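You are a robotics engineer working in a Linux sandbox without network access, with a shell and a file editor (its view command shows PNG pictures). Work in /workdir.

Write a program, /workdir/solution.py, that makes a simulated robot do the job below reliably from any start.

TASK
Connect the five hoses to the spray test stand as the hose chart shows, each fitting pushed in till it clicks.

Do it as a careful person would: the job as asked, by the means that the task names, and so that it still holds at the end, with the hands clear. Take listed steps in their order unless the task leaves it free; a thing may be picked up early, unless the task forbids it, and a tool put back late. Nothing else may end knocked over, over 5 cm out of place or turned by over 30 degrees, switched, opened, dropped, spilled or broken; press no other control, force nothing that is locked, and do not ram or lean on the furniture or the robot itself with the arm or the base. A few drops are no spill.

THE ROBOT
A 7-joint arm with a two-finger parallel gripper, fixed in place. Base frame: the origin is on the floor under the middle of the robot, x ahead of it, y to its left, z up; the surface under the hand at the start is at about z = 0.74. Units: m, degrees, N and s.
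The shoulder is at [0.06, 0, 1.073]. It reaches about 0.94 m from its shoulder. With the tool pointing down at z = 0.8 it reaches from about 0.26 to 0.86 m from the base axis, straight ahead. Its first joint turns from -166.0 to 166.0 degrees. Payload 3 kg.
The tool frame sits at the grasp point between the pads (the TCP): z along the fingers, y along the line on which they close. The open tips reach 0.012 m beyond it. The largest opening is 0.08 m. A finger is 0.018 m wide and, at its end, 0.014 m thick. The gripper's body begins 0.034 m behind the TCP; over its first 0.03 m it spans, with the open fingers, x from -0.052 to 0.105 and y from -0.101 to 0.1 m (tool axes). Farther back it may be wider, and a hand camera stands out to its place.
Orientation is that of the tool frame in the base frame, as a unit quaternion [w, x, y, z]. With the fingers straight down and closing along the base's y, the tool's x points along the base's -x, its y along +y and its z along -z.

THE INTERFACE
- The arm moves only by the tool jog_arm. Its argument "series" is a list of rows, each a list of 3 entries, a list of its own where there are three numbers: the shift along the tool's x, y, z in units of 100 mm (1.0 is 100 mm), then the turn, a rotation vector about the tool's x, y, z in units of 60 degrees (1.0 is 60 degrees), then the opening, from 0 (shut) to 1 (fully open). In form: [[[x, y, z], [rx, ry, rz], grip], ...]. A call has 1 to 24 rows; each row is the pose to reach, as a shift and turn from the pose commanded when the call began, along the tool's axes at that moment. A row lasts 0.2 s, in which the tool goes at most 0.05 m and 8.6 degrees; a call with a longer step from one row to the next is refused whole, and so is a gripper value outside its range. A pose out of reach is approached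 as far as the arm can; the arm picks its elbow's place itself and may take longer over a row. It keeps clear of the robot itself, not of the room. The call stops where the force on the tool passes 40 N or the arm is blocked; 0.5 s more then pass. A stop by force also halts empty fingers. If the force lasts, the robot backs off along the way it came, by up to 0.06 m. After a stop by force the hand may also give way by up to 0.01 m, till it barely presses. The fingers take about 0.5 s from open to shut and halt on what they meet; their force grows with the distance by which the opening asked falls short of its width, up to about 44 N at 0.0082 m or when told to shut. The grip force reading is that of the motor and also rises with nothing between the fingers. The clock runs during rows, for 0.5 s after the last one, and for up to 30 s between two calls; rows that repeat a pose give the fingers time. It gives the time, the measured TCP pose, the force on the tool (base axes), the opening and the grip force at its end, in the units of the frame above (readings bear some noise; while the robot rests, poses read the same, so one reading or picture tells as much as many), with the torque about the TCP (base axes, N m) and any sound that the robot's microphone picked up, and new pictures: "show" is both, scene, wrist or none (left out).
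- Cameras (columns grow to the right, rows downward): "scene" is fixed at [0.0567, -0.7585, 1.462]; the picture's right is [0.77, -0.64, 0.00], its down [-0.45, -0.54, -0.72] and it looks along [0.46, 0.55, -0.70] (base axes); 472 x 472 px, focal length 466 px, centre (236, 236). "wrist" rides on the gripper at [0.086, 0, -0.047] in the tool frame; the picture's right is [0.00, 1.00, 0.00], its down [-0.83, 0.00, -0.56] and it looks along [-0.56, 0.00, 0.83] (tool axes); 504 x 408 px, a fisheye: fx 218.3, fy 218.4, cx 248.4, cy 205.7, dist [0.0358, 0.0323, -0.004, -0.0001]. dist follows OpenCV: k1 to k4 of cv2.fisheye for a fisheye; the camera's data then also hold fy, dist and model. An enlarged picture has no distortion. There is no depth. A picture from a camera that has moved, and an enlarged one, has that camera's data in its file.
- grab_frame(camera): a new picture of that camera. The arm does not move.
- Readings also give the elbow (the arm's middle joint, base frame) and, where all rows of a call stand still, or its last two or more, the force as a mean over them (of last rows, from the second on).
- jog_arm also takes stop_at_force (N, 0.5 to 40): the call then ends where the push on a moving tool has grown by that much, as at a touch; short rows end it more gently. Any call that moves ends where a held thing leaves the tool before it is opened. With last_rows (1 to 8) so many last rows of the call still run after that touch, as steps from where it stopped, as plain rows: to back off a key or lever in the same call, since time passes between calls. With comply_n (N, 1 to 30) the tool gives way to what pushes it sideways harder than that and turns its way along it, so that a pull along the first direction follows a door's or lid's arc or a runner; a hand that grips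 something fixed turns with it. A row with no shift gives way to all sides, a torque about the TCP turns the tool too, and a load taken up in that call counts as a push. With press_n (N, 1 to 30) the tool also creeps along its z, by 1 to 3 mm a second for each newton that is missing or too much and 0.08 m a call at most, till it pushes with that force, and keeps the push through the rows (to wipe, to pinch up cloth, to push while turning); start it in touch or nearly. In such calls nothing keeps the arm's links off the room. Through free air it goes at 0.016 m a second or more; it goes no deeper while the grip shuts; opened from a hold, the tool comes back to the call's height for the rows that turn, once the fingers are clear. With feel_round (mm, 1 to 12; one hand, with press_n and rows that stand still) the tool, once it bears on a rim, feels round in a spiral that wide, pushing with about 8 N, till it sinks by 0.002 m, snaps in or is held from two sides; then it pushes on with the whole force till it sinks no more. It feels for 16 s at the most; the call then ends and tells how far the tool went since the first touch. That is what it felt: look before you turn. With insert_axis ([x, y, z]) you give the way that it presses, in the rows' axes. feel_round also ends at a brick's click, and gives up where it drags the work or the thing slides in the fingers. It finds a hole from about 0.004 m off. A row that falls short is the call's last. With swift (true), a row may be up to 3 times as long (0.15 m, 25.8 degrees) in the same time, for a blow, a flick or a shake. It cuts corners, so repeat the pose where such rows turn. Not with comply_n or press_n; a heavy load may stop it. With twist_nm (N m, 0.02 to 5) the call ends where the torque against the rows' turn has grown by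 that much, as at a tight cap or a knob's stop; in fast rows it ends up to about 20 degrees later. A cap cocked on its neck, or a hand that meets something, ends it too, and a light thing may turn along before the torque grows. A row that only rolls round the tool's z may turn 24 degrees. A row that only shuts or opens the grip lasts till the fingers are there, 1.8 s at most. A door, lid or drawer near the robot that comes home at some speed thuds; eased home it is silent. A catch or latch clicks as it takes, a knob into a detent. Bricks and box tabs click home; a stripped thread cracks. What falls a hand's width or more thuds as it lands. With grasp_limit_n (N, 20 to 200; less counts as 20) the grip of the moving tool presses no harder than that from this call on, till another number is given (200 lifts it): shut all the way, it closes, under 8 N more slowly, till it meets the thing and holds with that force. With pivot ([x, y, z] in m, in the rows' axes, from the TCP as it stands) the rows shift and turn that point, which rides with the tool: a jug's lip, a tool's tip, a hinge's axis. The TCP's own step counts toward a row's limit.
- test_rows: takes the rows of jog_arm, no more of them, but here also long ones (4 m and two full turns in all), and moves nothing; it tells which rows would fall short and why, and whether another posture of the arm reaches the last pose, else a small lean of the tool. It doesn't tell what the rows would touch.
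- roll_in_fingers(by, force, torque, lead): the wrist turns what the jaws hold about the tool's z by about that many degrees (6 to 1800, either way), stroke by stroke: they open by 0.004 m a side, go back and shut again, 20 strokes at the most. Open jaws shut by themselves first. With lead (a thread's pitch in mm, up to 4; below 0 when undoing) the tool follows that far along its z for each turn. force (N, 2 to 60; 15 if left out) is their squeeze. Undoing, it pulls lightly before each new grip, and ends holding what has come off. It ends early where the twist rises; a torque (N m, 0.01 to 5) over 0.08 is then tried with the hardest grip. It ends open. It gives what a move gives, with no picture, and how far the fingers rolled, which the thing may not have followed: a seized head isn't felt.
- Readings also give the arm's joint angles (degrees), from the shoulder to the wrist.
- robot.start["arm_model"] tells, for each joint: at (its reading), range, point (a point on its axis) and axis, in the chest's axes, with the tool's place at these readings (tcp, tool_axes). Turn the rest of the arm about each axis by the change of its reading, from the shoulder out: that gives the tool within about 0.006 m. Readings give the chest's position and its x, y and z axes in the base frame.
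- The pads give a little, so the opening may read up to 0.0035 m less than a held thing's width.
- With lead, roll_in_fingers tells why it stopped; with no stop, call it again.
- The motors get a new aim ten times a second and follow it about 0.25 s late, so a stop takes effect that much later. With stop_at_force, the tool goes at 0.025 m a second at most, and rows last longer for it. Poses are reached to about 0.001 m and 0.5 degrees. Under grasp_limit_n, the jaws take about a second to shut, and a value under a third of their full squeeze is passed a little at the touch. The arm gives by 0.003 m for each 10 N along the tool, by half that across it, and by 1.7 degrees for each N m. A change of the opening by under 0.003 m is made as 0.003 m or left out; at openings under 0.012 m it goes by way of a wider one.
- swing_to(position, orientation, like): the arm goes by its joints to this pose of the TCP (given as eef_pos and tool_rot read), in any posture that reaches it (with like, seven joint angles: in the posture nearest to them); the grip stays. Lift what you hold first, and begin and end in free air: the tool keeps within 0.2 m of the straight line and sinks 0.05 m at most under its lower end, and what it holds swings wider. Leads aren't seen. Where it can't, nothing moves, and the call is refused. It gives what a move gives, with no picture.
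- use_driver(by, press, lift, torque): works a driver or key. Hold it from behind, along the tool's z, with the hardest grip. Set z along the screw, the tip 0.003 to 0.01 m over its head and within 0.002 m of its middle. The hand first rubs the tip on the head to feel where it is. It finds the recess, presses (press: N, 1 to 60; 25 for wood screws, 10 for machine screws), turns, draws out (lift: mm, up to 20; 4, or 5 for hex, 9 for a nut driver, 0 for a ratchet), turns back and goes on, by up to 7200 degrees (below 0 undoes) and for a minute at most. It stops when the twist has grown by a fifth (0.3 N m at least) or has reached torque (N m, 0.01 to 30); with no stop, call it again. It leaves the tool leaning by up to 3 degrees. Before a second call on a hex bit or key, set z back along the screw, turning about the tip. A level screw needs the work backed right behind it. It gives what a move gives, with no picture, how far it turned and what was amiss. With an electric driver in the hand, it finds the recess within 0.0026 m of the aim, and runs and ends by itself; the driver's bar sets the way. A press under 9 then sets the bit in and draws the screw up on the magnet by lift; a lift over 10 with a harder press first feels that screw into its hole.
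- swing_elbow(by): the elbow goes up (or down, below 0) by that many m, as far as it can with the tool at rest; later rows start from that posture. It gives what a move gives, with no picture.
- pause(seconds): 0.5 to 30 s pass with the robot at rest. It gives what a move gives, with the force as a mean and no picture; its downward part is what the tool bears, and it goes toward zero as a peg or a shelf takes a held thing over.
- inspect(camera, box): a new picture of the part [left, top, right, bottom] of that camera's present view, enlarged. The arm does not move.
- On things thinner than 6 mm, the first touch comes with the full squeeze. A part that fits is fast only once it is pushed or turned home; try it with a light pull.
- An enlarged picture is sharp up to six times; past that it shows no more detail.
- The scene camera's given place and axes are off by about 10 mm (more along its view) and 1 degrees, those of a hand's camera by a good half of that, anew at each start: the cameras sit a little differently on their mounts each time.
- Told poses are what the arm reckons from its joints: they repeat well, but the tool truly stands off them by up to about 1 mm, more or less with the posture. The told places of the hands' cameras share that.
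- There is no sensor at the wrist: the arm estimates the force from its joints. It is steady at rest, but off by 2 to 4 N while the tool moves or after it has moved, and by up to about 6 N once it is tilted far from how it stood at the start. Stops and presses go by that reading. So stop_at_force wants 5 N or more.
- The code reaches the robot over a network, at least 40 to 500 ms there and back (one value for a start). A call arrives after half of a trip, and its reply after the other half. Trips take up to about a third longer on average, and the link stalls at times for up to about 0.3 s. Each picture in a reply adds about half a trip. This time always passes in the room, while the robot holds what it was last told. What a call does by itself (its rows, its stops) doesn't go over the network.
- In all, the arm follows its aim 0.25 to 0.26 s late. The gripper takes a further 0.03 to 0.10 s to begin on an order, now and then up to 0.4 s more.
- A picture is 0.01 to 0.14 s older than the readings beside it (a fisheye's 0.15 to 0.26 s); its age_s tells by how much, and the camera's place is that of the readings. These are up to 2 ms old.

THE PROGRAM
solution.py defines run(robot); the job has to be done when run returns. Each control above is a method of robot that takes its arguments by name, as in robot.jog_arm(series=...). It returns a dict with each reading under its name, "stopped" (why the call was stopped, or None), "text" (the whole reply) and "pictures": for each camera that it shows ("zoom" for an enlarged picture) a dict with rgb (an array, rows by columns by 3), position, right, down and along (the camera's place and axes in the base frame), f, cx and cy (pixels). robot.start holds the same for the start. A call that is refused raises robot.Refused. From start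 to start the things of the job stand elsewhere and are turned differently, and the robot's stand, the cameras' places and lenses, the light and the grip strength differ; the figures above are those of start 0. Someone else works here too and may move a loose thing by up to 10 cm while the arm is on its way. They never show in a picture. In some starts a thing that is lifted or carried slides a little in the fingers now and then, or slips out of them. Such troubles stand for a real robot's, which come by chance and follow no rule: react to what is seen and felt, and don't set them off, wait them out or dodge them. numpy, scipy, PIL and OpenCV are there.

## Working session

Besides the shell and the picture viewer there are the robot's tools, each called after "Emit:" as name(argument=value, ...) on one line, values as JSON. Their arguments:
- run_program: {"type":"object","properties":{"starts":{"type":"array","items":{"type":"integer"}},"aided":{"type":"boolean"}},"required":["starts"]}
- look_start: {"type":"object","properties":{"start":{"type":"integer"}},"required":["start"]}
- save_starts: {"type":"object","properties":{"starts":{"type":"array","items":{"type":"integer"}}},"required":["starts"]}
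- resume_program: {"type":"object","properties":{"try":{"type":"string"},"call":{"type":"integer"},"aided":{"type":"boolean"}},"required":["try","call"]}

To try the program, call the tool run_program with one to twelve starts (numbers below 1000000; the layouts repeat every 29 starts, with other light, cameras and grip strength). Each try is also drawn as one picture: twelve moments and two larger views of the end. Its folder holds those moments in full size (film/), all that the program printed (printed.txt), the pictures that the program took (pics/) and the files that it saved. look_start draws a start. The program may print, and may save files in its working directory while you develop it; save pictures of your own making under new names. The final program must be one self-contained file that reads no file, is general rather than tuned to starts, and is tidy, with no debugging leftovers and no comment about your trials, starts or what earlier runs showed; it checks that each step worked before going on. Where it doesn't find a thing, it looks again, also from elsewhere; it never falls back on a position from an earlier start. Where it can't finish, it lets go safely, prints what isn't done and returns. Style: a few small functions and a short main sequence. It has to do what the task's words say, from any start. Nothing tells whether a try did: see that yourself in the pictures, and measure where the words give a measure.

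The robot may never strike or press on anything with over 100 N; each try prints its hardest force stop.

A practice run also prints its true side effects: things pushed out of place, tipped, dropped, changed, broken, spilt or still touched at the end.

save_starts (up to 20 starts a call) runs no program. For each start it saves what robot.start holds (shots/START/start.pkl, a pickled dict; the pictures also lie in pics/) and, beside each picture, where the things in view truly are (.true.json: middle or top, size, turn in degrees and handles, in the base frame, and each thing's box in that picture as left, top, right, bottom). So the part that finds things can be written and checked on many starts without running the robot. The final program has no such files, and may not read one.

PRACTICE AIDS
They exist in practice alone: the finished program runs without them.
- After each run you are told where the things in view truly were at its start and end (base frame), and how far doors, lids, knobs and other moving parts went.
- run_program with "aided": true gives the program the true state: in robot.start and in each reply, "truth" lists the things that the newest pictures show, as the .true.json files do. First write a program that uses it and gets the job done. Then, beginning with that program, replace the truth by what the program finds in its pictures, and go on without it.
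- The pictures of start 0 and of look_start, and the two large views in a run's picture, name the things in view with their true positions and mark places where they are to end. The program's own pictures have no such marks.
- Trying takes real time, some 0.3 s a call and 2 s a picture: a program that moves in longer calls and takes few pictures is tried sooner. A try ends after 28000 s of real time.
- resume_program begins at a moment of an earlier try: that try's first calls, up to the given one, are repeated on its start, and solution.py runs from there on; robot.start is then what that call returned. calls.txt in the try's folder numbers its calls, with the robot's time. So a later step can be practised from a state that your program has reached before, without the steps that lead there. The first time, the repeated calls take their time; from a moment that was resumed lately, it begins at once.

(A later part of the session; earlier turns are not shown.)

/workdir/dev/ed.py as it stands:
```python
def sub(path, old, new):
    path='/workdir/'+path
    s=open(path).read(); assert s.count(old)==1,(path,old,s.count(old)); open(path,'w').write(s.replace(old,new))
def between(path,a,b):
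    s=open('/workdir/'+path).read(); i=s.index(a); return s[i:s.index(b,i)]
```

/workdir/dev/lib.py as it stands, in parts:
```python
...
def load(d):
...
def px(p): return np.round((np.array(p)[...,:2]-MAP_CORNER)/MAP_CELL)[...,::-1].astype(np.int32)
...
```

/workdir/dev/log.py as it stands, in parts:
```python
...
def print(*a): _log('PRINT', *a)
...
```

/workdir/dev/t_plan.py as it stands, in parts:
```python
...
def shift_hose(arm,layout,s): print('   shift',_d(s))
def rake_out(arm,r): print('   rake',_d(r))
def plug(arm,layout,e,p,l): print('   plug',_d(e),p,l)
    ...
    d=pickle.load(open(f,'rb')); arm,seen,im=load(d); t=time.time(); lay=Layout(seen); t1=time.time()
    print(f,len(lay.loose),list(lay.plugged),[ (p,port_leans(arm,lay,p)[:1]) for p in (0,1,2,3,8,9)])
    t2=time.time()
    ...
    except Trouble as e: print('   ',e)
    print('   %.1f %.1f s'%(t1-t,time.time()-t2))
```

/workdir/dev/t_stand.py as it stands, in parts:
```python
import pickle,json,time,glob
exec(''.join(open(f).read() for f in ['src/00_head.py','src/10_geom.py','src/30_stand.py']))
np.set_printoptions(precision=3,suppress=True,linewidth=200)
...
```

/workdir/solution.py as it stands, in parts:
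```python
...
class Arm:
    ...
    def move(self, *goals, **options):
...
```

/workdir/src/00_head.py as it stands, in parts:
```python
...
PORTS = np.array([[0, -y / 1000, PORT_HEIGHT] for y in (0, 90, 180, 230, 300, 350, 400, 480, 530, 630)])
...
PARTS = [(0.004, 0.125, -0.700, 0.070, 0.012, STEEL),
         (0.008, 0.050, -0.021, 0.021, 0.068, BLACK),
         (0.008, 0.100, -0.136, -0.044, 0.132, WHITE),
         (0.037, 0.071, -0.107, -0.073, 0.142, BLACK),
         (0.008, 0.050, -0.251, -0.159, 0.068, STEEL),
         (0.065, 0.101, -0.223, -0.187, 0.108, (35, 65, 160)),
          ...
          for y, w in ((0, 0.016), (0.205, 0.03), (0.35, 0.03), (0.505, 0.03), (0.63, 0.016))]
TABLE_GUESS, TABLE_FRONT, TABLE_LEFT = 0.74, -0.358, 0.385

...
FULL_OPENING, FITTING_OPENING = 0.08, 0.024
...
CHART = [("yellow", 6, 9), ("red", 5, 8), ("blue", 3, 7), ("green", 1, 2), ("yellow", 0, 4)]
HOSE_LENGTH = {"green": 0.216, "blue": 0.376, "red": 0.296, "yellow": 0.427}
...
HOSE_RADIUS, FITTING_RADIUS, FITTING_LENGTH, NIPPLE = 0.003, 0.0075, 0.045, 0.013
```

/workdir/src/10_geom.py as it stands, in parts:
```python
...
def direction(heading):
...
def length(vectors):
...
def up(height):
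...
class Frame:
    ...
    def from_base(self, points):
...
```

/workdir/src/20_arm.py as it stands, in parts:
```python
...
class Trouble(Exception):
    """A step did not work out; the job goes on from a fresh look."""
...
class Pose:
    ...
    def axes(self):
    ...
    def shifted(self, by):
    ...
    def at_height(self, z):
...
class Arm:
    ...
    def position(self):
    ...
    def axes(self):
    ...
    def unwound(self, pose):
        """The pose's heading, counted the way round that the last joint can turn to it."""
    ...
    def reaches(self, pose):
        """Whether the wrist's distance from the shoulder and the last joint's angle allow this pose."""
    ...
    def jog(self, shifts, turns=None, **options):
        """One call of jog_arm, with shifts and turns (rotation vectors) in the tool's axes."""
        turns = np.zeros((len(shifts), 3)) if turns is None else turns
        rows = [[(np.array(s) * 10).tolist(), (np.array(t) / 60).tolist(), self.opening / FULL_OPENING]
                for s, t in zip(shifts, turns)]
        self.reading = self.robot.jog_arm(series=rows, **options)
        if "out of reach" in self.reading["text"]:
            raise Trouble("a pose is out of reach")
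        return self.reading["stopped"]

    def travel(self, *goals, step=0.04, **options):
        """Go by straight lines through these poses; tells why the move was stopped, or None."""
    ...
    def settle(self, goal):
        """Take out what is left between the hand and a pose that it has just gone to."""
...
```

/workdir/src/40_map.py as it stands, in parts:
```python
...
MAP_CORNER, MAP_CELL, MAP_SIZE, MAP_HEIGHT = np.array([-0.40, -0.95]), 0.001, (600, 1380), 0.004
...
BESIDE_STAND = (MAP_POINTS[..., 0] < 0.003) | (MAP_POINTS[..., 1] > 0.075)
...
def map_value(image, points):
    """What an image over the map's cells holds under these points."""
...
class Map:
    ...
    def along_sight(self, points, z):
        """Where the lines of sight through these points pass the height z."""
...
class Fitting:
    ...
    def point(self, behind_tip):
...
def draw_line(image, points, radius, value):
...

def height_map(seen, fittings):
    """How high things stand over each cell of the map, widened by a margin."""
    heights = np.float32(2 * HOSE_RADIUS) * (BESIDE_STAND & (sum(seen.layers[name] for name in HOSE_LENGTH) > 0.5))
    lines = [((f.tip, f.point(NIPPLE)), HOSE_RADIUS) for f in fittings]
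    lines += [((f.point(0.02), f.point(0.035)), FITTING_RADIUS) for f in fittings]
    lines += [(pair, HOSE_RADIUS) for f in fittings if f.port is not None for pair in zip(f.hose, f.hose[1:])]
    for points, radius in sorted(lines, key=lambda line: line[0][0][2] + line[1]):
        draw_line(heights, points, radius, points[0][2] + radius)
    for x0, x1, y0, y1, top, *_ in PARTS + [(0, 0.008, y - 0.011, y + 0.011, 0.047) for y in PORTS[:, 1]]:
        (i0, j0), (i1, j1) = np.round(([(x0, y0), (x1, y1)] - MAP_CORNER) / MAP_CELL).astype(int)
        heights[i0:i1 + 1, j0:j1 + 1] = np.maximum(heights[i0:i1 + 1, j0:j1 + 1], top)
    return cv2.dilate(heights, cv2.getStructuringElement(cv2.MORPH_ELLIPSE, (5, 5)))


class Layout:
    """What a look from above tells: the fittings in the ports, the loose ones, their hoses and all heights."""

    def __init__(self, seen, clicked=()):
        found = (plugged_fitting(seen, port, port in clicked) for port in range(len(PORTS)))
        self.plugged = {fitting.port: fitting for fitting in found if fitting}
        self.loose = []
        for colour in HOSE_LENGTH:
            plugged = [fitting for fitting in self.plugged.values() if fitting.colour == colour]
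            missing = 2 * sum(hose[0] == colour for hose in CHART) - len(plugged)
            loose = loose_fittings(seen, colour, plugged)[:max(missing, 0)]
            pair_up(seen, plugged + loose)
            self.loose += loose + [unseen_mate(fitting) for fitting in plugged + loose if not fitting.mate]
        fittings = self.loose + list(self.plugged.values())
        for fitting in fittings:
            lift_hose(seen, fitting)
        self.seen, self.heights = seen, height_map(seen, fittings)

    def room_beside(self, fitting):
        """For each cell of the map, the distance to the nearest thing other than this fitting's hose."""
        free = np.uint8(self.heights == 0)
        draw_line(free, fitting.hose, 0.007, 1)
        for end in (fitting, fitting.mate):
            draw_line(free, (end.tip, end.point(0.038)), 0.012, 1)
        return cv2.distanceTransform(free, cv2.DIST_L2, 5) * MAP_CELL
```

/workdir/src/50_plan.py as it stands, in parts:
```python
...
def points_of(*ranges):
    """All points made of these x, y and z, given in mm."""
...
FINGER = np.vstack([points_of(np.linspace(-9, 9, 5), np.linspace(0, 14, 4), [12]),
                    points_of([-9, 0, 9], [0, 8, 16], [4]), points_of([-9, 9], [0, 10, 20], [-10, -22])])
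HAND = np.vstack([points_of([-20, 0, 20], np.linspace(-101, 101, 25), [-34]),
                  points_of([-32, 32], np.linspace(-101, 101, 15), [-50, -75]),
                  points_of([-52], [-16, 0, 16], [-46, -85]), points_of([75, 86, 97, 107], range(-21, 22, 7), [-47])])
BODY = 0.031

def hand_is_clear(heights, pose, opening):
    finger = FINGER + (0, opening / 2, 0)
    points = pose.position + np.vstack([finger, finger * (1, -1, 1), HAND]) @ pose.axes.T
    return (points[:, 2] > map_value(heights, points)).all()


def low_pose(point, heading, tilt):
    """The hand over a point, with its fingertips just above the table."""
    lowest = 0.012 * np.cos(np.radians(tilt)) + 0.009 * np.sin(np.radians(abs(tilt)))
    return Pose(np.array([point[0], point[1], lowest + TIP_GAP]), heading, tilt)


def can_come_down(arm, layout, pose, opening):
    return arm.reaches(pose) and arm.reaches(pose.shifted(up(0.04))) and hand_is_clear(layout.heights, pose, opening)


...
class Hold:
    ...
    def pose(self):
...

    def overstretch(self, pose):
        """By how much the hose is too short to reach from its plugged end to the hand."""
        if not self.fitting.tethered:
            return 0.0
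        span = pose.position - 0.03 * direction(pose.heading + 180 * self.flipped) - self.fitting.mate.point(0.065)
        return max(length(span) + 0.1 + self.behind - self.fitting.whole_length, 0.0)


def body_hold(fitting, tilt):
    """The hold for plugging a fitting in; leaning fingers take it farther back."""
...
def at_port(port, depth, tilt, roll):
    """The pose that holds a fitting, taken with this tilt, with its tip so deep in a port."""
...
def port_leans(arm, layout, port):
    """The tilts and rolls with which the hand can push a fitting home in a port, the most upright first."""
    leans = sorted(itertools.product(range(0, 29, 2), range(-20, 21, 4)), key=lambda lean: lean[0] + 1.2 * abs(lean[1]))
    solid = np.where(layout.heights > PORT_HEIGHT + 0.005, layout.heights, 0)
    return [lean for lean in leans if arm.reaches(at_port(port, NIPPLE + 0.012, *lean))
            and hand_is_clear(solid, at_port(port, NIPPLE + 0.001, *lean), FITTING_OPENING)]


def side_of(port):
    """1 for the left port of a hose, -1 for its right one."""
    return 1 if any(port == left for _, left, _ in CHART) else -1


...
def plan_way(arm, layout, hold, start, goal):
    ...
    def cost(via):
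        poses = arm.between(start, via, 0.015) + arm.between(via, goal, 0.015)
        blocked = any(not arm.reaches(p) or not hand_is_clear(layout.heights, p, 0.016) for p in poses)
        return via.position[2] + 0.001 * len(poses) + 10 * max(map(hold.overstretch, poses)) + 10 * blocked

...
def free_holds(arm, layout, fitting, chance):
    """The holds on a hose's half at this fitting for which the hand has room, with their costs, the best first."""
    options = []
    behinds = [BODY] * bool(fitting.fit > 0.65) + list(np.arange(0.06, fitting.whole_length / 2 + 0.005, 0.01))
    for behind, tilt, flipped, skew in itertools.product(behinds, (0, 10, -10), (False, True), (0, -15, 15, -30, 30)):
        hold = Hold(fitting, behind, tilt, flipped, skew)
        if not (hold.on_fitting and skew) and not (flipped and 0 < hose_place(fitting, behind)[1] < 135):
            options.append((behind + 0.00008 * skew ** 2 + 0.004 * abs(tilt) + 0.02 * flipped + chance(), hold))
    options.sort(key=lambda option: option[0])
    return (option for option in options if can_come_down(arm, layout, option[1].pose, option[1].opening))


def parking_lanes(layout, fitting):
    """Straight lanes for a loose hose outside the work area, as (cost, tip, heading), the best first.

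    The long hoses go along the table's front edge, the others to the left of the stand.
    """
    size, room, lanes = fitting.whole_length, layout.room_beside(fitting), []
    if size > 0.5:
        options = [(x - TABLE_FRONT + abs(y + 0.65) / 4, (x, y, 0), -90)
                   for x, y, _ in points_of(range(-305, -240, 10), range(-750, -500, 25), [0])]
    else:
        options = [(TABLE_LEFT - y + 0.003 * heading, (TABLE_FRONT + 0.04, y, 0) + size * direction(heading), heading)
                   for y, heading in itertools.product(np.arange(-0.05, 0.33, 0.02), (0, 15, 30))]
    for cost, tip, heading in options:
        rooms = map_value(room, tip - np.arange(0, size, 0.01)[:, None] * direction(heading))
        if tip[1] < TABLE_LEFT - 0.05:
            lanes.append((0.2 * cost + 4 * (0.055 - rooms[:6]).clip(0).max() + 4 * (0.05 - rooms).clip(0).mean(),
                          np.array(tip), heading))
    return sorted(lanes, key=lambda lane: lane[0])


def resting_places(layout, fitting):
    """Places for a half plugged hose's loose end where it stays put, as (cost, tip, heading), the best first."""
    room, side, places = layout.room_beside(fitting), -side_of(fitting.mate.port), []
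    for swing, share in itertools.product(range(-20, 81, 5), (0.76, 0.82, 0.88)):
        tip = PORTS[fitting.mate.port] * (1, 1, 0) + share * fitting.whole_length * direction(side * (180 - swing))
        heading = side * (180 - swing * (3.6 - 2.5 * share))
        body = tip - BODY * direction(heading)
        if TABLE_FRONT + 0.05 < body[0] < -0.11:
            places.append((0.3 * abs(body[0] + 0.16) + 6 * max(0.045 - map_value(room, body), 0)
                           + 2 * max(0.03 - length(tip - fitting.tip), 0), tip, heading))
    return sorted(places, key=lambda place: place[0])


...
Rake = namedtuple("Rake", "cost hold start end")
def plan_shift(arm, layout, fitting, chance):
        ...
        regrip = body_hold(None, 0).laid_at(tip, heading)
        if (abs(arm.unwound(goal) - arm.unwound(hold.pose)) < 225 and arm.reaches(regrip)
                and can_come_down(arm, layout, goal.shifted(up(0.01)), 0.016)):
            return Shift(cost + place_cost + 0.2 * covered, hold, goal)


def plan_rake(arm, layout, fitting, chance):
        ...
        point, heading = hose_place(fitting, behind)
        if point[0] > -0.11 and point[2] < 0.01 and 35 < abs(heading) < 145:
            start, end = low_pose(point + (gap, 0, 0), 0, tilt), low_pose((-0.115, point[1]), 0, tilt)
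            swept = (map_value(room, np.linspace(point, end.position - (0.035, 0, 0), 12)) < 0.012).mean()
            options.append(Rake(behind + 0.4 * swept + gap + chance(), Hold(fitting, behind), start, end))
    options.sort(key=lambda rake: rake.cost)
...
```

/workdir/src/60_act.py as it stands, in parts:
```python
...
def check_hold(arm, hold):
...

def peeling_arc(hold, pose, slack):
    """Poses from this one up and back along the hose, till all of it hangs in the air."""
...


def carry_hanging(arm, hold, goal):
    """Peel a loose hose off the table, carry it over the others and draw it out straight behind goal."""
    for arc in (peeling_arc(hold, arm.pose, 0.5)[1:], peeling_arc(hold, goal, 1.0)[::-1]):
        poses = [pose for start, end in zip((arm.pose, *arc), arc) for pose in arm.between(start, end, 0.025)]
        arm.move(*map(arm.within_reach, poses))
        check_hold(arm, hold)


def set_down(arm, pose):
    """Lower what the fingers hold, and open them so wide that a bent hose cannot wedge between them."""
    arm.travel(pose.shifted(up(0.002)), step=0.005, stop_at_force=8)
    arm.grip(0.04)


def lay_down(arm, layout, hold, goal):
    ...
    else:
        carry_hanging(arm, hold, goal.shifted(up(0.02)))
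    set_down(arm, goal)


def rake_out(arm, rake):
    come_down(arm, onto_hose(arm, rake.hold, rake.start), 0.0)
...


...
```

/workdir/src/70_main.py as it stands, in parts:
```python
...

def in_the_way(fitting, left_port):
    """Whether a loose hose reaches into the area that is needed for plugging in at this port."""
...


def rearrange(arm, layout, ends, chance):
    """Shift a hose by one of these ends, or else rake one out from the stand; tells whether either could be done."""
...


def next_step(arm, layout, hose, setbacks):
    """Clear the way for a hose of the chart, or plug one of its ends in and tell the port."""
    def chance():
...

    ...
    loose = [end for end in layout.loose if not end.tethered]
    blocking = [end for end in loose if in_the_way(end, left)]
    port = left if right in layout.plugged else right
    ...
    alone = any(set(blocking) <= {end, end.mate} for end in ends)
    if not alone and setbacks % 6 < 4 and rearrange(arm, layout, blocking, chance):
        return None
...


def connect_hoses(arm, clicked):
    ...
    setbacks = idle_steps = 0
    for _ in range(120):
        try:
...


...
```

```bash
cd /workdir; cat > dev/t_why.py <<'EOF'
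exec(open('/workdir/dev/lib.py').read())
def why(arm,lay,pose,opening):
    finger = FINGER + (0, opening / 2, 0)
    loc=np.vstack([finger, finger * (1, -1, 1), HAND])
    pts = pose.position + loc @ pose.axes.T
    h=map_value(lay.heights, pts); bad=pts[:,2]<=h
    return 'reach',arm.reaches(pose),[( (l*1e3).round().tolist(), round(p[2]*1e3), round(float(x)*1e3)) for l,p,x in zip(loc[bad],pts[bad],h[bad])][:4]
if __name__=='__main__':
  for f,t in (('020_start16/map058',26),('020_start16/map030',0),('020_start16/map028',0),('020_start29/map036',0)):
    d=pickle.load(open('/workdir/runs/'+f+'.pkl','rb')); arm,seen,im=load(d); lay=Layout(seen)
    for e in lay.loose: print(f,e.colour,(e.tip*1e3).round(),why(arm,lay,body_hold(e,t).pose,0.024))
  ims=[]
  for f in ('020_start16/map022','020_start29/map012'):
    d=pickle.load(open('/workdir/runs/'+f+'.pkl','rb')); arm,seen,im=load(d); im=im.copy()
    for y in (0.385,): cv2.line(im,tuple(int(v) for v in px([-0.4,y])),tuple(int(v) for v in px([-0.3,y])),(255,0,255),1)
    ims.append(im[::-1,::-1])
  cv2.imwrite('/workdir/tmp/a.png',np.vstack(ims)[...,::-1])
EOF
python dev/t_why.py
```

```text
020_start16/map058 green [-128.   29.    8.] ('reach', np.True_, [([97.0, -21.0, -47.0], 15, 22), ([97.0, -14.0, -47.0], 15, 22), ([107.0, -21.0, -47.0], 11, 24)])
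020_start16/map030 green [-256.  163.    8.] ('reach', np.False_, [([-9.0, 21.0, 12.0], 1, 7), ([-4.0, 17.0, 12.0], 1, 10), ([-4.0, 21.0, 12.0], 1, 10), ([-4.0, 26.0, 12.0], 1, 8)])
020_start16/map030 green [ -7. 330.   4.] ('reach', np.True_, [([-9.0, 12.0, 12.0], 1, 6), ([-4.0, 12.0, 12.0], 1, 6), ([0.0, 12.0, 12.0], 1, 6), ([4.0, 12.0, 12.0], 1, 6)])
020_start16/map030 blue [-222.  170.    8.] ('reach', np.False_, [([-9.0, -12.0, 12.0], 1, 15), ([-9.0, -17.0, 12.0], 1, 15), ([-9.0, -21.0, 12.0], 1, 15), ([-9.0, -26.0, 12.0], 1, 6)])
020_start16/map030 blue [153. 242.   8.] ('reach', np.True_, [([-9.0, 12.0, 12.0], 1, 6), ([-9.0, 17.0, 12.0], 1, 6), ([-9.0, 21.0, 12.0], 1, 3), ([-4.0, 12.0, 12.0], 1, 6)])
020_start16/map030 red [-269.   19.    8.] ('reach', np.False_, [([-9.0, -12.0, 12.0], 1, 1), ([-4.0, -12.0, 12.0], 1, 6), ([0.0, -12.0, 12.0], 1, 6), ([4.0, -12.0, 12.0], 1, 7)])
020_start16/map030 red [ 54. 206.   8.] ('reach', np.True_, [([-9.0, 12.0, 12.0], 1, 6), ([-9.0, 17.0, 12.0], 1, 5), ([-4.0, 12.0, 12.0], 1, 6), ([-4.0, 17.0, 12.0], 1, 6)])
020_start16/map028 green [-203.  178.    8.] ('reach', np.True_, [([-9.0, 12.0, 12.0], 1, 15), ([-9.0, 17.0, 12.0], 1, 15), ([-9.0, 21.0, 12.0], 1, 15), ([-9.0, 26.0, 12.0], 1, 15)])
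020_start16/map028 green [-496.  269.    4.] ('reach', np.False_, [])
020_start16/map028 blue [-222.  170.    8.] ('reach', np.False_, [([-9.0, -12.0, 12.0], 1, 15), ([-9.0, -17.0, 12.0], 1, 15), ([-9.0, -21.0, 12.0], 1, 15), ([-9.0, -26.0, 12.0], 1, 6)])
020_start16/map028 blue [153. 242.   8.] ('reach', np.True_, [([-9.0, 12.0, 12.0], 1, 6), ([-9.0, 17.0, 12.0], 1, 6), ([-4.0, 12.0, 12.0], 1, 6), ([-4.0, 17.0, 12.0], 1, 6)])
020_start16/map028 red [-264.  -17.    8.] ('reach', np.False_, [([-4.0, -12.0, 12.0], 1, 6), ([0.0, -12.0, 12.0], 1, 6), ([4.0, -12.0, 12.0], 1, 6), ([9.0, -12.0, 12.0], 1, 6)])
020_start16/map028 red [ 69. 130.   8.] ('reach', np.True_, [([-9.0, 12.0, 12.0], 1, 6), ([-4.0, 12.0, 12.0], 1, 6), ([-4.0, 17.0, 12.0], 1, 3), ([0.0, 12.0, 12.0], 1, 6)])
020_start29/map036 green [-241.   17.    8.] ('reach', np.False_, [([-4.0, -12.0, 12.0], 1, 4), ([0.0, -12.0, 12.0], 1, 6), ([4.0, -12.0, 12.0], 1, 6), ([9.0, -12.0, 12.0], 1, 6)])
020_start29/map036 green [-26. 220.   8.] ('reach', np.True_, [([-9.0, 12.0, 12.0], 1, 6), ([-9.0, 17.0, 12.0], 1, 2), ([-4.0, 12.0, 12.0], 1, 6), ([-4.0, 17.0, 12.0], 1, 5)])
020_start29/map036 blue [-282.  217.    8.] ('reach', np.True_, [([-9.0, -12.0, 12.0], 1, 1), ([-4.0, -12.0, 12.0], 1, 6), ([-4.0, -17.0, 12.0], 1, 4), ([0.0, -12.0, 12.0], 1, 6)])
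020_start29/map036 blue [146. 306.   8.] ('reach', np.True_, [([-9.0, 12.0, 12.0], 1, 6), ([-9.0, 17.0, 12.0], 1, 6), ([-9.0, 21.0, 12.0], 1, 3), ([-4.0, 12.0, 12.0], 1, 6)])
```

View /workdir/tmp/a.png

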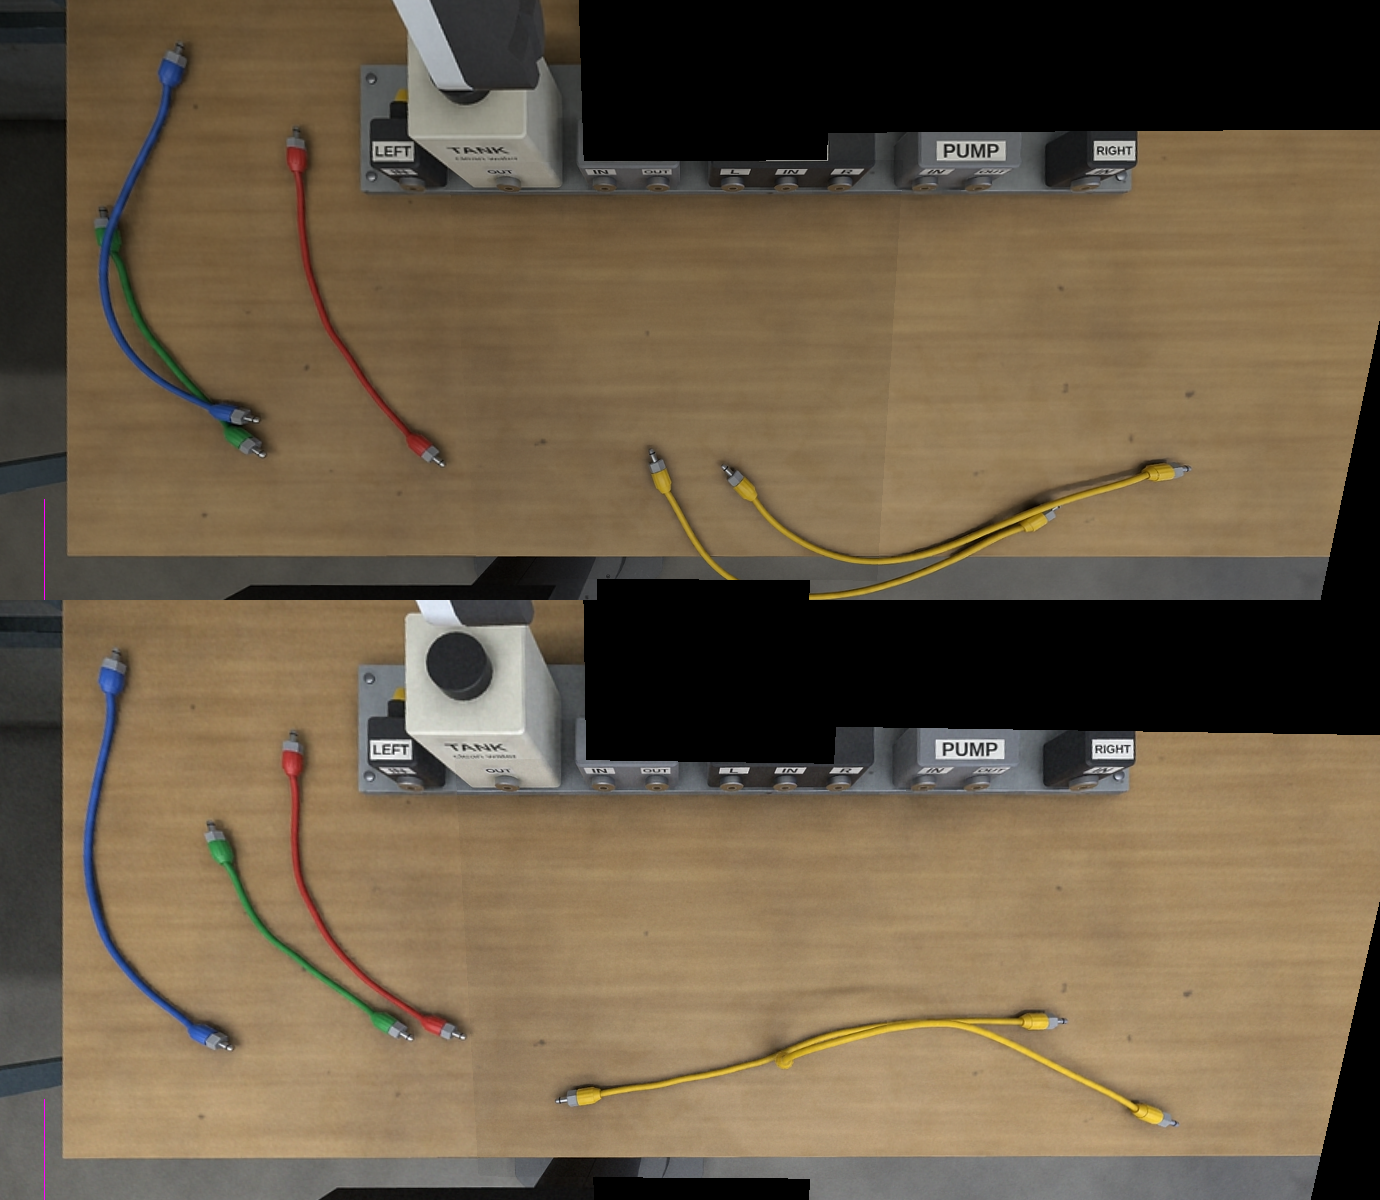

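```bash
cd /workdir; cp -r src keep/src_v03; cat > dev/t_base.py <<'EOF'
exec(open('/workdir/dev/lib.py').read())
o={}
for f in glob.glob('/workdir/runs/01[012]*/data.pkl'):
    d=pickle.load(open(f,'rb')); fr=Frame(*d['frame']); o[int(f.split('start')[1].split('/')[0])]=(fr.from_base(np.zeros(3))[:2]*1e3).round().tolist(),round(fr.yaw),f.split('/')[3]
for k in sorted(o): print(k,o[k])
EOF
python dev/t_base.py
```

```text
1 ([-629.0, -131.0], 0, '010_start1')
2 ([-579.0, -80.0], 0, '012_start2')
3 ([-579.0, -78.0], 0, '012_start3')
7 ([-580.0, -80.0], 0, '012_start7')
8 ([-680.0, -30.0], 90, '010_start8')
9 ([-579.0, -131.0], 0, '012_start9')
10 ([-580.0, 70.0], 0, '011_start10')
11 ([-630.0, -80.0], 0, '011_start11')
12 ([-579.0, 20.0], 0, '012_start12')
13 ([-630.0, -81.0], 0, '012_start13')
14 ([-579.0, -30.0], 0, '012_start14')
15 ([-629.0, -80.0], 0, '012_start15')
16 ([-580.0, 19.0], 0, '011_start16')
20 ([-630.0, -30.0], 90, '011_start20')
24 ([-579.0, -30.0], 0, '011_start24')
29 ([-579.0, -80.0], 0, '011_start29')
```

```bash
cd /workdir; cat > /tmp/e.py <<'EOF'
exec(open('/workdir/dev/ed.py').read())
sub('src/00_head.py','0.74, -0.358, 0.385','0.74, -0.358, 0.365')
# arm: out of reach is a stop reason
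sub('src/20_arm.py','''        if "out of reach" in self.reading["text"]:
            raise Trouble("a pose is out of reach")
        return self.reading["stopped"]
''','''        return "a pose is out of reach" if "out of reach" in self.reading["text"] else self.reading["stopped"]
''')
# height maps
sub('src/40_map.py',between('src/40_map.py','def height_map','class Layout'),'''def height_map(seen, fittings, held_up=()):
    """How high things stand over each cell of the map, widened by a margin; held_up are hoses in the air."""
    heights = np.float32(2 * HOSE_RADIUS) * (BESIDE_STAND & (sum(seen.layers[name] for name in HOSE_LENGTH) > 0.5))
    for f in fittings:
        draw_line(heights, seen.along_sight(np.array([f.point(0.02), f.point(0.038)]), MAP_HEIGHT), 0.0125, 0)
    lines = [((f.tip, f.point(0.05)), HOSE_RADIUS) for f in fittings]
    lines += [((f.point(0.02), f.point(0.035)), FITTING_RADIUS) for f in fittings]
    lines += [(pair, HOSE_RADIUS) for hose in held_up for pair in zip(hose, hose[1:])]
    for points, radius in sorted(lines, key=lambda line: line[0][0][2] + line[1]):
        draw_line(heights, points, radius, points[0][2] + radius)
    for x0, x1, y0, y1, top, *_ in PARTS + [(0, 0.008, y - 0.011, y + 0.011, 0.047) for y in PORTS[:, 1]]:
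        (i0, j0), (i1, j1) = np.round(([(x0, y0), (x1, y1)] - MAP_CORNER) / MAP_CELL).astype(int)
        heights[i0:i1 + 1, j0:j1 + 1] = np.maximum(heights[i0:i1 + 1, j0:j1 + 1], top)
    return cv2.dilate(heights, cv2.getStructuringElement(cv2.MORPH_ELLIPSE, (5, 5)))


''')
sub('src/40_map.py','''        self.seen, self.heights = seen, height_map(seen, fittings)
''','''        self.seen, self.firm = seen, height_map(seen, fittings)
        self.heights = height_map(seen, fittings, [fitting.hose for fitting in self.plugged.values()])
''')
sub('src/50_plan.py',between('src/50_plan.py','def hand_is_clear','def low_pose'),'''def hand_is_clear(layout, pose, opening, past_hoses=False):
    """The hand's body may brush hoses that are up in the air; with past_hoses, so may its fingers."""
    finger = FINGER + (0, opening / 2, 0)
    parts = ((np.vstack([finger, finger * (1, -1, 1)]), layout.firm if past_hoses else layout.heights), (HAND, layout.firm))
    placed = ((pose.position + points @ pose.axes.T, heights) for points, heights in parts)
    return all((points[:, 2] > map_value(heights, points)).all() for points, heights in placed)


''')
sub('src/50_plan.py','hand_is_clear(layout.heights, pose, opening)','hand_is_clear(layout, pose, opening)')
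sub('src/50_plan.py','hand_is_clear(layout.heights, p, 0.016)','hand_is_clear(layout, p, 0.016)')
sub('src/50_plan.py',between('src/50_plan.py','    solid = np.where','def side_of'),'''    leans = [lean for lean in leans if arm.reaches(at_port(port, NIPPLE + 0.012, *lean))
             and hand_is_clear(layout, at_port(port, NIPPLE + 0.001, *lean), FITTING_OPENING, past_hoses=True)]
    return [lean for lean in leans if lean[0] <= leans[0][0] + 12]


''')
sub('src/50_plan.py','''    def overstretch(self, pose):''','''    def hanging(self, pose, share):
        """The pose from which the whole hose hangs in the air, back from this one by a share of its length."""
        tail = self.fitting.whole_length - self.behind + 0.02
        return pose.shifted(-share * tail * direction(pose.heading + 180 * self.flipped)).at_height(tail)

    def overstretch(self, pose):''')
sub('src/50_plan.py','''    """The holds on a hose's half at this fitting for which the hand has room, with their costs, the best first."""
    options = []
    behinds = [BODY] * bool(fitting.fit > 0.65) + list(np.arange(0.06, fitting.whole_length / 2 + 0.005, 0.01))
''','''    """The holds at or near this fitting for which the hand has room, with their costs, the best first."""
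    options, farthest = [], fitting.whole_length / 2 if fitting.tethered else 0.1
    behinds = [BODY] * bool(fitting.fit > 0.65) + list(np.arange(0.06, farthest + 0.005, 0.01))
''')
sub('src/50_plan.py',between('src/50_plan.py','def parking_lanes','def resting_places'),'''def in_work_area(points, colour, margin=0.0):
    """Whether points lie where a hose of this colour hinders plugging the ones whose turn comes earlier."""
    left_end = 0.1 if colour == CHART[-1][0] else -0.06
    return (points[..., 0] > -0.21 - margin) & (points[..., 1] < left_end + margin)


def parking_lanes(layout, fitting):
    """Straight lanes for a loose hose outside the work area, as (cost, tip, heading), the best first."""
    tips = points_of(range(-280, 181, 20), range(-760, 311, 20), [0])
    tips, headings = np.repeat(tips, 13, 0), np.tile(np.arange(-90, 91, 15), len(tips))
    lines = tips[:, None] - np.linspace(0, fitting.whole_length, 25)[:, None] * direction(headings)[:, None]
    edge = np.minimum(lines[..., 0] - TABLE_FRONT, TABLE_LEFT - lines[..., 1]).min(1)
    fits = (edge > 0.05) & ~in_work_area(lines, fitting.colour, 0.03).any(1) & ((lines[..., 0] < -0.04) | (lines[..., 1] > 0.12)).all(1)
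    tips, headings, lines, edge = tips[fits], headings[fits], lines[fits], edge[fits]
    rooms = map_value(layout.room_beside(fitting), lines)
    costs = 4 * (0.055 - rooms[:, :4]).clip(0).max(1) + 3 * (0.05 - rooms).clip(0).mean(1) + 2 * (0.09 - edge).clip(0)
    for other in set(layout.loose) - {fitting, fitting.mate}:
        costs += 2 * (0.05 - length(lines - other.point(BODY)).min(1)).clip(0)
    costs += 0.2 * (fitting.colour != CHART[-1][0]) * (headings < 0)
    return [(costs[index], tips[index], headings[index]) for index in np.argsort(costs)]


''')
sub('src/50_plan.py','''        if (abs(arm.unwound(goal) - arm.unwound(hold.pose)) < 225 and arm.reaches(regrip)
''','''        if (abs(arm.unwound(goal) - arm.unwound(hold.pose)) < 225 and arm.reaches(regrip.shifted(-0.02 * direction(heading)))
                and arm.reaches(regrip.shifted(0.02 * direction(heading))) and (fitting.tethered or arm.reaches(hold.hanging(goal, 1)))
''')
sub('src/50_plan.py',between('src/50_plan.py','        if point[0] > -0.11 and point[2]','            swept ='),'''        if point[0] > -0.22 and point[2] < 0.01 and 35 < abs(heading) < 145:
            start = low_pose(point + (gap, 0, 0), 0, tilt)
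            end = low_pose((min(point[0] - 0.025, -0.115), point[1]), 0, tilt)
''')
sub('src/60_act.py',between('src/60_act.py','def peeling_arc','def set_down'),'''def carry_hanging(arm, hold, goal):
    """Peel a loose hose off the table, carry it over the others and draw it out straight behind goal."""
    start, lifted, over = arm.pose, hold.hanging(arm.pose, 0.45), hold.hanging(goal, 1)
    for leg in ((start.at_height(0.35 * lifted.position[2]), lifted), (over,), (goal,)):
        poses = [pose for begin, end in zip((arm.pose, *leg), leg) for pose in arm.between(begin, end, 0.025)]
        arm.travel(*map(arm.within_reach, poses))
        check_hold(arm, hold)
    arm.settle(goal)


''')
sub('src/60_act.py','carry_hanging(arm, hold, goal.shifted(up(0.02)))','carry_hanging(arm, hold, goal.shifted(up(0.035)))')
sub('src/70_main.py',between('src/70_main.py','def in_the_way','def rearrange'),'''def in_the_way(fitting):
    return in_work_area(np.vstack([fitting.hose, fitting.tip, fitting.mate.tip]), fitting.colour).any()


''')
sub('src/70_main.py','[end for end in loose if in_the_way(end, left)]','list(filter(in_the_way, loose))')
sub('src/70_main.py','range(120)','range(36)')
EOF
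python /tmp/e.py; python dev/t_plan.py runs/01[012]*/data.pkl runs/020_start16/map0{28,30,58}.pkl | cut -c1-200
```

```text
runs/010_start1/data.pkl 10 [] [(0, [(10, 0)]), (1, [(26, 0)]), (2, [(10, 0)]), (3, [(10, 0)]), (8, [(0, 0)]), (9, [(0, 0)])]
   shift yellow(-262,-41,h99,f0.91) s31 t0 k0 c0.04 -> P(-260.0,229.0,13.0|90,0,0)
   0.9 0.3 s
runs/010_start8/data.pkl 10 [] [(0, [(10, 0)]), (1, [(26, 0)]), (2, [(10, 0)]), (3, [(10, 0)]), (8, [(6, 0)]), (9, [(28, -8)])]
   shift green(-180,-358,h-136,f0.93) s31 t0 k0 c0.03 -> P(-115.5,233.2,13.0|60,0,0)
   0.9 0.2 s
runs/011_start10/data.pkl 10 [] [(0, [(10, 0)]), (1, [(26, 0)]), (2, [(10, 0)]), (3, [(10, 0)]), (8, [(2, 0)]), (9, [(20, -20)])]
   shift green(-176,-268,h-138,f0.94) s31 t0 k0 c0.03 -> P(89.0,160.0,13.0|0,0,0)
   0.9 0.3 s
runs/011_start11/data.pkl 10 [] [(0, [(10, 0)]), (1, [(26, 0)]), (2, [(10, 0)]), (3, [(10, 0)]), (8, [(0, 0)]), (9, [(0, 0)])]
   shift yellow(-147,-720,h-85,f0.87) s31 t0 k0 c0.03 -> P(-240.0,169.0,13.0|90,0,0)
   1.0 0.3 s
runs/011_start16/data.pkl 10 [] [(0, [(10, 0)]), (1, [(26, 0)]), (2, [(10, 0)]), (3, [(10, 0)]), (8, [(0, 0)]), (9, [(10, -8)])]
   shift green(-117,-222,h-100,f0.92) s31 t0 k0 c0.03 -> P(-21.9,198.1,13.0|45,0,0)
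   1.0 0.3 s
runs/011_start20/data.pkl 10 [] [(0, [(10, 0)]), (1, [(26, 0)]), (2, [(10, 0)]), (3, [(10, 0)]), (8, [(0, 0)]), (9, [(16, 0)])]
   shift yellow(-248,-204,h99,f0.89) s31 t0 k0 c0.04 -> P(-260.0,-429.0,13.0|-90,0,0)
   1.0 0.4 s
runs/011_start24/data.pkl 10 [] [(0, [(10, 0)]), (1, [(26, 0)]), (2, [(10, 0)]), (3, [(10, 0)]), (8, [(0, 0)]), (9, [(2, 0)])]
   shift yellow(-159,-632,h-79,f0.87) s31 t0 k0 c0.03 -> P(-240.0,149.0,13.0|90,0,0)
   1.0 0.3 s
runs/011_start29/data.pkl 10 [] [(0, [(10, 0)]), (1, [(26, 0)]), (2, [(10, 0)]), (3, [(10, 0)]), (8, [(0, 0)]), (9, [(0, 0)])]
   shift yellow(-285,-542,h-115,f0.86) s31 t0 k0 c0.04 -> P(-240.0,229.0,13.0|90,0,0)
   1.1 0.3 s
runs/012_start12/data.pkl 10 [] [(0, [(10, 0)]), (1, [(26, 0)]), (2, [(10, 0)]), (3, [(10, 0)]), (8, [(0, 0)]), (9, [(10, -8)])]
   shift red(-120,-696,h-94,f0.91) s60 t0 k0 c0.06 -> P(100.0,180.0,13.0|0,0,0)
   1.0 0.3 s
runs/012_start13/data.pkl 10 [] [(0, [(10, 0)]), (1, [(26, 0)]), (2, [(10, 0)]), (3, [(10, 0)]), (8, [(0, 0)]), (9, [(0, 0)])]
   shift yellow(-115,-555,h-91,f0.86) s31 t0 k0 c0.03 -> P(-260.0,-111.0,13.0|90,0,0)
   1.0 0.3 s
runs/012_start14/data.pkl 10 [] [(0, [(10, 0)]), (1, [(26, 0)]), (2, [(10, 0)]), (3, [(10, 0)]), (8, [(0, 0)]), (9, [(2, 0)])]
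   shift yellow(-196,-650,h-79,f0.85) s31 t0 k0 c0.03 -> P(-260.0,-689.0,13.0|-90,0,0)
   1.0 0.3 s
runs/012_start15/data.pkl 10 [] [(0, [(10, 0)]), (1, [(26, 0)]), (2, [(10, 0)]), (3, [(10, 0)]), (8, [(0, 0)]), (9, [(0, 0)])]
   shift green(-126,12,h97,f0.92) s31 t0 k0 c0.03 -> P(50.1,212.0,13.0|15,0,0)
   1.0 0.3 s
runs/012_start2/data.pkl 10 [] [(0, [(10, 0)]), (1, [(26, 0)]), (2, [(10, 0)]), (3, [(10, 0)]), (8, [(0, 0)]), (9, [(0, 0)])]
   shift green(-67,92,h94,f0.91) s31 t0 k0 c0.03 -> P(130.1,252.0,13.0|15,0,0)
   1.0 0.3 s
runs/012_start3/data.pkl 10 [] [(0, [(10, 0)]), (1, [(26, 0)]), (2, [(10, 0)]), (3, [(10, 0)]), (8, [(0, 0)]), (9, [(0, 0)])]
   shift green(-136,14,h95,f0.93) s31 t0 k0 c0.03 -> P(150.1,232.0,13.0|15,0,0)
   1.0 0.3 s
runs/012_start7/data.pkl 10 [] [(0, [(10, 0)]), (1, [(26, 0)]), (2, [(10, 0)]), (3, [(10, 0)]), (8, [(0, 0)]), (9, [(0, 0)])]
   shift green(-219,-220,h-144,f0.94) s31 t-10F k0 c0.09 -> P(130.1,212.0,14.4|195,-10,0)
   1.0 0.3 s
runs/012_start9/data.pkl 10 [] [(0, [(10, 0)]), (1, [(26, 0)]), (2, [(10, 0)]), (3, [(10, 0)]), (8, [(0, 0)]), (9, [(0, 0)])]
   shift red(-130,-725,h-98,f0.89) s31 t0 k0 c0.03 -> P(109.0,160.0,13.0|0,0,0)
   1.0 0.3 s
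runs/020_start16/map028.pkl 6 [6, 9] [(0, [(10, 0)]), (1, [(26, 0)]), (2, [(10, 0)]), (3, [(10, 0)]), (8, [(0, 0)]), (9, [])]
   plug red(69,130,h4,f0.84) 8 (0, 0)
   1.0 0.1 s
runs/020_start16/map030.pkl 6 [6, 9] [(0, [(10, 0)]), (1, [(26, 0)]), (2, [(10, 0)]), (3, [(10, 0)]), (8, [(0, 0)]), (9, [])]
   plug red(54,205,h13,f0.83) 8 (0, 0)
   1.0 0.1 s
runs/020_start16/map058.pkl 1 [2, 3, 5, 6, 7, 8, 9] [(0, [(10, 0)]), (1, [(26, 0)]), (2, [(10, 0)]), (3, [(10, 0)]), (8, [(0, 0)]), (9, [])]
   plug green(-127,29,h88,f0.92) 1 (26, 0)
   0.9 0.0 s
```

```bash
cd /workdir; cat > /tmp/e.py <<'EOF'
exec(open('/workdir/dev/ed.py').read())
sub('src/50_plan.py',between('src/50_plan.py','def parking_lanes','def resting_places'),'''def parking_lanes(layout, fitting):
    """Straight lanes for a loose hose outside the work area, as (cost, tip, heading), the best first.

    The longest hoses go along the table's front, the others to the left of the stand.
    """
    if fitting.whole_length > 0.5:
        tips, headings = points_of(range(-300, -235, 10), range(-720, -440, 20), [0]), np.array([-90])
    else:
        tips, headings = points_of(range(-140, 181, 20), range(140, 311, 10), [0]), np.arange(0, 91, 15)
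    tips, headings = np.repeat(tips, len(headings), 0), np.tile(headings, len(tips))
    lines = tips[:, None] - np.linspace(0, fitting.whole_length, 25)[:, None] * direction(headings)[:, None]
    edge = np.minimum(lines[..., 0] - TABLE_FRONT, TABLE_LEFT - lines[..., 1]).min(1)
    rooms = map_value(layout.room_beside(fitting), lines)
    costs = (4 * (0.055 - rooms[:, :4]).clip(0).max(1) + 3 * (0.05 - rooms).clip(0).mean(1) + (0.09 - edge).clip(0)
             + 0.1 * tips[:, 1] + 0.0004 * headings.clip(0))
    for other in set(layout.loose) - {fitting, fitting.mate}:
        costs += 2 * (0.05 - length(lines - other.point(BODY)).min(1)).clip(0)
    fits = (edge > 0.05) & ~in_work_area(lines, fitting.colour, 0.025).any(1)
    return [(costs[index], tips[index], headings[index]) for index in np.argsort(costs) if fits[index]]


''')
sub('src/50_plan.py','Rake(behind + 0.4 * swept + gap + chance()','Rake(0.3 + behind + 1.5 * swept + gap + chance()')
sub('src/70_main.py',between('src/70_main.py','def rearrange','def next_step'),'''def rearrange(arm, layout, ends, chance, spared=()):
    """Shift or rake a hose by one of these ends, and rather not by a spared one; tells whether that could be done."""
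    moves = [move for end in ends for plan in (plan_shift, plan_rake) if (move := plan(arm, layout, end, chance))]
    best = min(moves, key=lambda move: move.cost + 0.5 * (move.hold.fitting in spared), default=None)
    if best:
        (shift_hose if isinstance(best, Shift) else rake_out)(arm, layout, best)
    return bool(best)


''')
sub('src/60_act.py','def rake_out(arm, rake):','def rake_out(arm, layout, rake):')
sub('src/70_main.py','rearrange(arm, layout, blocking, chance):','rearrange(arm, layout, blocking, chance, ends if len(ends) == 2 else ()):')
sub('dev/t_plan.py','def rake_out(arm,r)','def rake_out(arm,layout,r)')
sub('dev/t_plan.py',"print(f,len(lay.loose),list(lay.plugged),[ (p,port_leans(arm,lay,p)[:1]) for p in (0,1,2,3,8,9)])","print(f,len(lay.loose),list(lay.plugged),end='')")
sub('dev/t_plan.py',"    print('   %.1f %.1f s'%(t1-t,time.time()-t2))\n","    if time.time()-t2>2: print('   %.1f %.1f s'%(t1-t,time.time()-t2))\n")
EOF
python /tmp/e.py; python dev/t_plan.py runs/01[012]*/data.pkl | cut -c1-200; cat src/*.py dev/log.py > solution.py
```

```text
runs/010_start1/data.pkl 10 []   shift yellow(-226,-619,h-91,f0.86) s31 t0 k0 c-0.03 -> P(-270.0,-689.0,13.0|-90,0,0)
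runs/010_start8/data.pkl 10 []   shift green(-180,-358,h-136,f0.93) s31 t0 k0 c0.05 -> P(49.0,140.0,13.0|0,0,0)
runs/011_start10/data.pkl 10 []   shift yellow(-259,-125,h102,f0.90) s31 t0 k0 c-0.03 -> P(-260.0,-649.0,13.0|-90,0,0)
runs/011_start11/data.pkl 10 []   shift yellow(-147,-720,h-85,f0.87) s31 t0 k0 c-0.04 -> P(-250.0,-689.0,13.0|-90,0,0)
runs/011_start16/data.pkl 10 []   shift yellow(-126,-19,h79,f0.89) s31 t0 k0 c-0.04 -> P(-240.0,-689.0,13.0|-90,0,0)
runs/011_start20/data.pkl 10 []   shift yellow(-248,-204,h99,f0.89) s31 t0 k0 c-0.04 -> P(-260.0,-689.0,13.0|-90,0,0)
runs/011_start24/data.pkl 10 []   shift yellow(-159,-632,h-79,f0.87) s31 t0 k0 c-0.04 -> P(-260.0,-689.0,13.0|-90,0,0)
runs/011_start29/data.pkl 10 []   shift blue(-123,-585,h-96,f0.92) s60 t0 k0 c0.09 -> P(122.0,154.5,13.0|15,0,0)
runs/012_start12/data.pkl 10 []   shift red(-120,-696,h-94,f0.91) s60 t0 k0 c0.08 -> P(60.0,140.0,13.0|0,0,0)
runs/012_start13/data.pkl 10 []   shift yellow(-115,-555,h-91,f0.86) s31 t0 k0 c-0.04 -> P(-250.0,-689.0,13.0|-90,0,0)
runs/012_start14/data.pkl 10 []   shift yellow(-196,-650,h-79,f0.85) s31 t0 k0 c-0.04 -> P(-260.0,-689.0,13.0|-90,0,0)
runs/012_start15/data.pkl 10 []   shift yellow(-268,-7,h103,f0.89) s31 t0 k0 c-0.03 -> P(-260.0,-689.0,13.0|-90,0,0)
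runs/012_start2/data.pkl 10 []   shift green(-67,92,h94,f0.91) s31 t0 k0 c0.05 -> P(129.0,140.0,13.0|0,0,0)
runs/012_start3/data.pkl 10 []   shift yellow(-137,-677,h-76,f0.84) s31 t0 k0 c-0.04 -> P(-250.0,-689.0,13.0|-90,0,0)
runs/012_start7/data.pkl 10 []   shift green(-219,-220,h-144,f0.94) s31 t-10F k0 c0.11 -> P(69.0,140.0,14.4|180,-10,0)
runs/012_start9/data.pkl 10 []   shift yellow(-162,-708,h-80,f0.78) s31 t0 k0 c-0.03 -> P(-260.0,-689.0,13.0|-90,0,0)
```

```bash
cd /workdir; cat > /tmp/e.py <<'EOF'
exec(open('/workdir/dev/ed.py').read())
sub('src/50_plan.py','range(-720, -440, 20)','range(-720, -550, 20)')
sub('src/50_plan.py','0.1 * tips[:, 1]','0.1 * np.abs(tips[:, 1])')
EOF
python /tmp/e.py; cat src/*.py dev/log.py > solution.py
```

```text
(no output)
```

Emit:
run_program(starts=[16,29], aided=true)

```text
start 16: the program ran to its end; ended at 947 s after 541 calls; force stops 0; side effects: none; picture: runs/021_start16/film.png
truly, at the start (base frame, m): green hose middle [0.491, -0.093, 0.744]; green hose fitting middle [0.517, 0.035, 0.748], turned -158.0 degrees; green hose fitting middle [0.466, -0.221, 0.748], turned -159.0 degrees; blue hose middle [0.532, -0.405, 0.743]; blue hose fitting middle [0.535, -0.194, 0.748], turned -171.0 degrees; blue hose fitting middle [0.53, -0.615, 0.748], turned -172.0 degrees; red hose middle [0.487, -0.496, 0.743]; red hose fitting middle [0.478, -0.326, 0.748], turned -163.0 degrees; red hose fitting middle [0.495, -0.667, 0.748], turned -161.0 degrees; yellow hose middle [0.507, -0.3, 0.743]; yellow hose fitting middle [0.508, -0.064, 0.748], turned -175.0 degrees; yellow hose fitting middle [0.507, -0.535, 0.748], turned -174.0 degrees; yellow hose middle [0.397, -0.289, 0.743]; yellow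 hose fitting middle [0.449, -0.059, 0.748], turned 173.0 degrees; yellow hose fitting middle [0.346, -0.519, 0.748], turned 173.0 degrees
truly, at the end (base frame, m): green hose middle [0.501, -0.153, 0.766]; green hose fitting middle [0.57, -0.11, 0.776], turned -87.0 degrees; green hose fitting middle [0.57, -0.2, 0.776], turned 133.0 degrees; blue hose middle [0.477, -0.375, 0.76]; blue hose fitting middle [0.57, -0.25, 0.776], turned -90.0 degrees; blue hose fitting middle [0.57, -0.5, 0.776], turned -90.0 degrees; red hose middle [0.489, -0.458, 0.763]; red hose fitting middle [0.57, -0.55, 0.776], turned 87.0 degrees; red hose fitting middle [0.57, -0.37, 0.776], turned 90.0 degrees; yellow hose middle [0.459, -0.534, 0.755]; yellow hose fitting middle [0.57, -0.42, 0.776], turned -92.0 degrees; yellow hose fitting middle [0.57, -0.65, 0.776], turned 94.0 degrees; yellow hose middle [0.472, -0.169, 0.756]; yellow hose fitting middle [0.57, -0.32, 0.776], turned 9.0 degrees; yellow hose fitting middle [0.57, -0.02, 0.776], turned 90.0 degrees

start 29: the program ran to its end; ended at 890 s after 517 calls; force stops 0; side effects: none; picture: runs/021_start29/film.png
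truly, at the start (base frame, m): green hose middle [0.536, -0.166, 0.744]; green hose fitting middle [0.548, -0.036, 0.748], turned -130.0 degrees; green hose fitting middle [0.523, -0.296, 0.748], turned -170.0 degrees; blue hose middle [0.481, -0.276, 0.743]; blue hose fitting middle [0.504, -0.067, 0.748], turned -179.0 degrees; blue hose fitting middle [0.459, -0.485, 0.748], turned -177.0 degrees; red hose middle [0.506, -0.309, 0.743]; red hose fitting middle [0.527, -0.14, 0.748], turned -9.0 degrees; red hose fitting middle [0.494, -0.479, 0.748], turned -176.0 degrees; yellow hose middle [0.38, -0.226, 0.745]; yellow hose fitting middle [0.414, 0.005, 0.748], turned 176.0 degrees; yellow hose fitting middle [0.304, -0.444, 0.748], turned -118.0 degrees; yellow hose middle [0.328, -0.301, 0.743]; yellow hose fitting middle [0.283, -0.07, 0.748], turned -163.0 degrees; yellow hose fitting middle [0.357, -0.532, 0.748], turned -161.0 degrees
truly, at the end (base frame, m): green hose middle [0.5, -0.054, 0.771]; green hose fitting middle [0.57, -0.01, 0.776], turned -90.0 degrees; green hose fitting middle [0.57, -0.1, 0.776], turned -89.0 degrees; blue hose middle [0.478, -0.276, 0.76]; blue hose fitting middle [0.57, -0.4, 0.776], turned -89.0 degrees; blue hose fitting middle [0.57, -0.15, 0.776], turned 85.0 degrees; red hose middle [0.489, -0.359, 0.763]; red hose fitting middle [0.569, -0.27, 0.776], turned -90.0 degrees; red hose fitting middle [0.57, -0.45, 0.776], turned -93.0 degrees; yellow hose middle [0.459, -0.433, 0.755]; yellow hose fitting middle [0.57, -0.32, 0.776], turned -91.0 degrees; yellow hose fitting middle [0.57, -0.55, 0.776], turned -110.0 degrees; yellow hose middle [0.472, -0.068, 0.756]; yellow hose fitting middle [0.57, 0.08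, 0.776], turned -94.0 degrees; yellow hose fitting middle [0.57, -0.22, 0.776], turned 179.0 degrees
```

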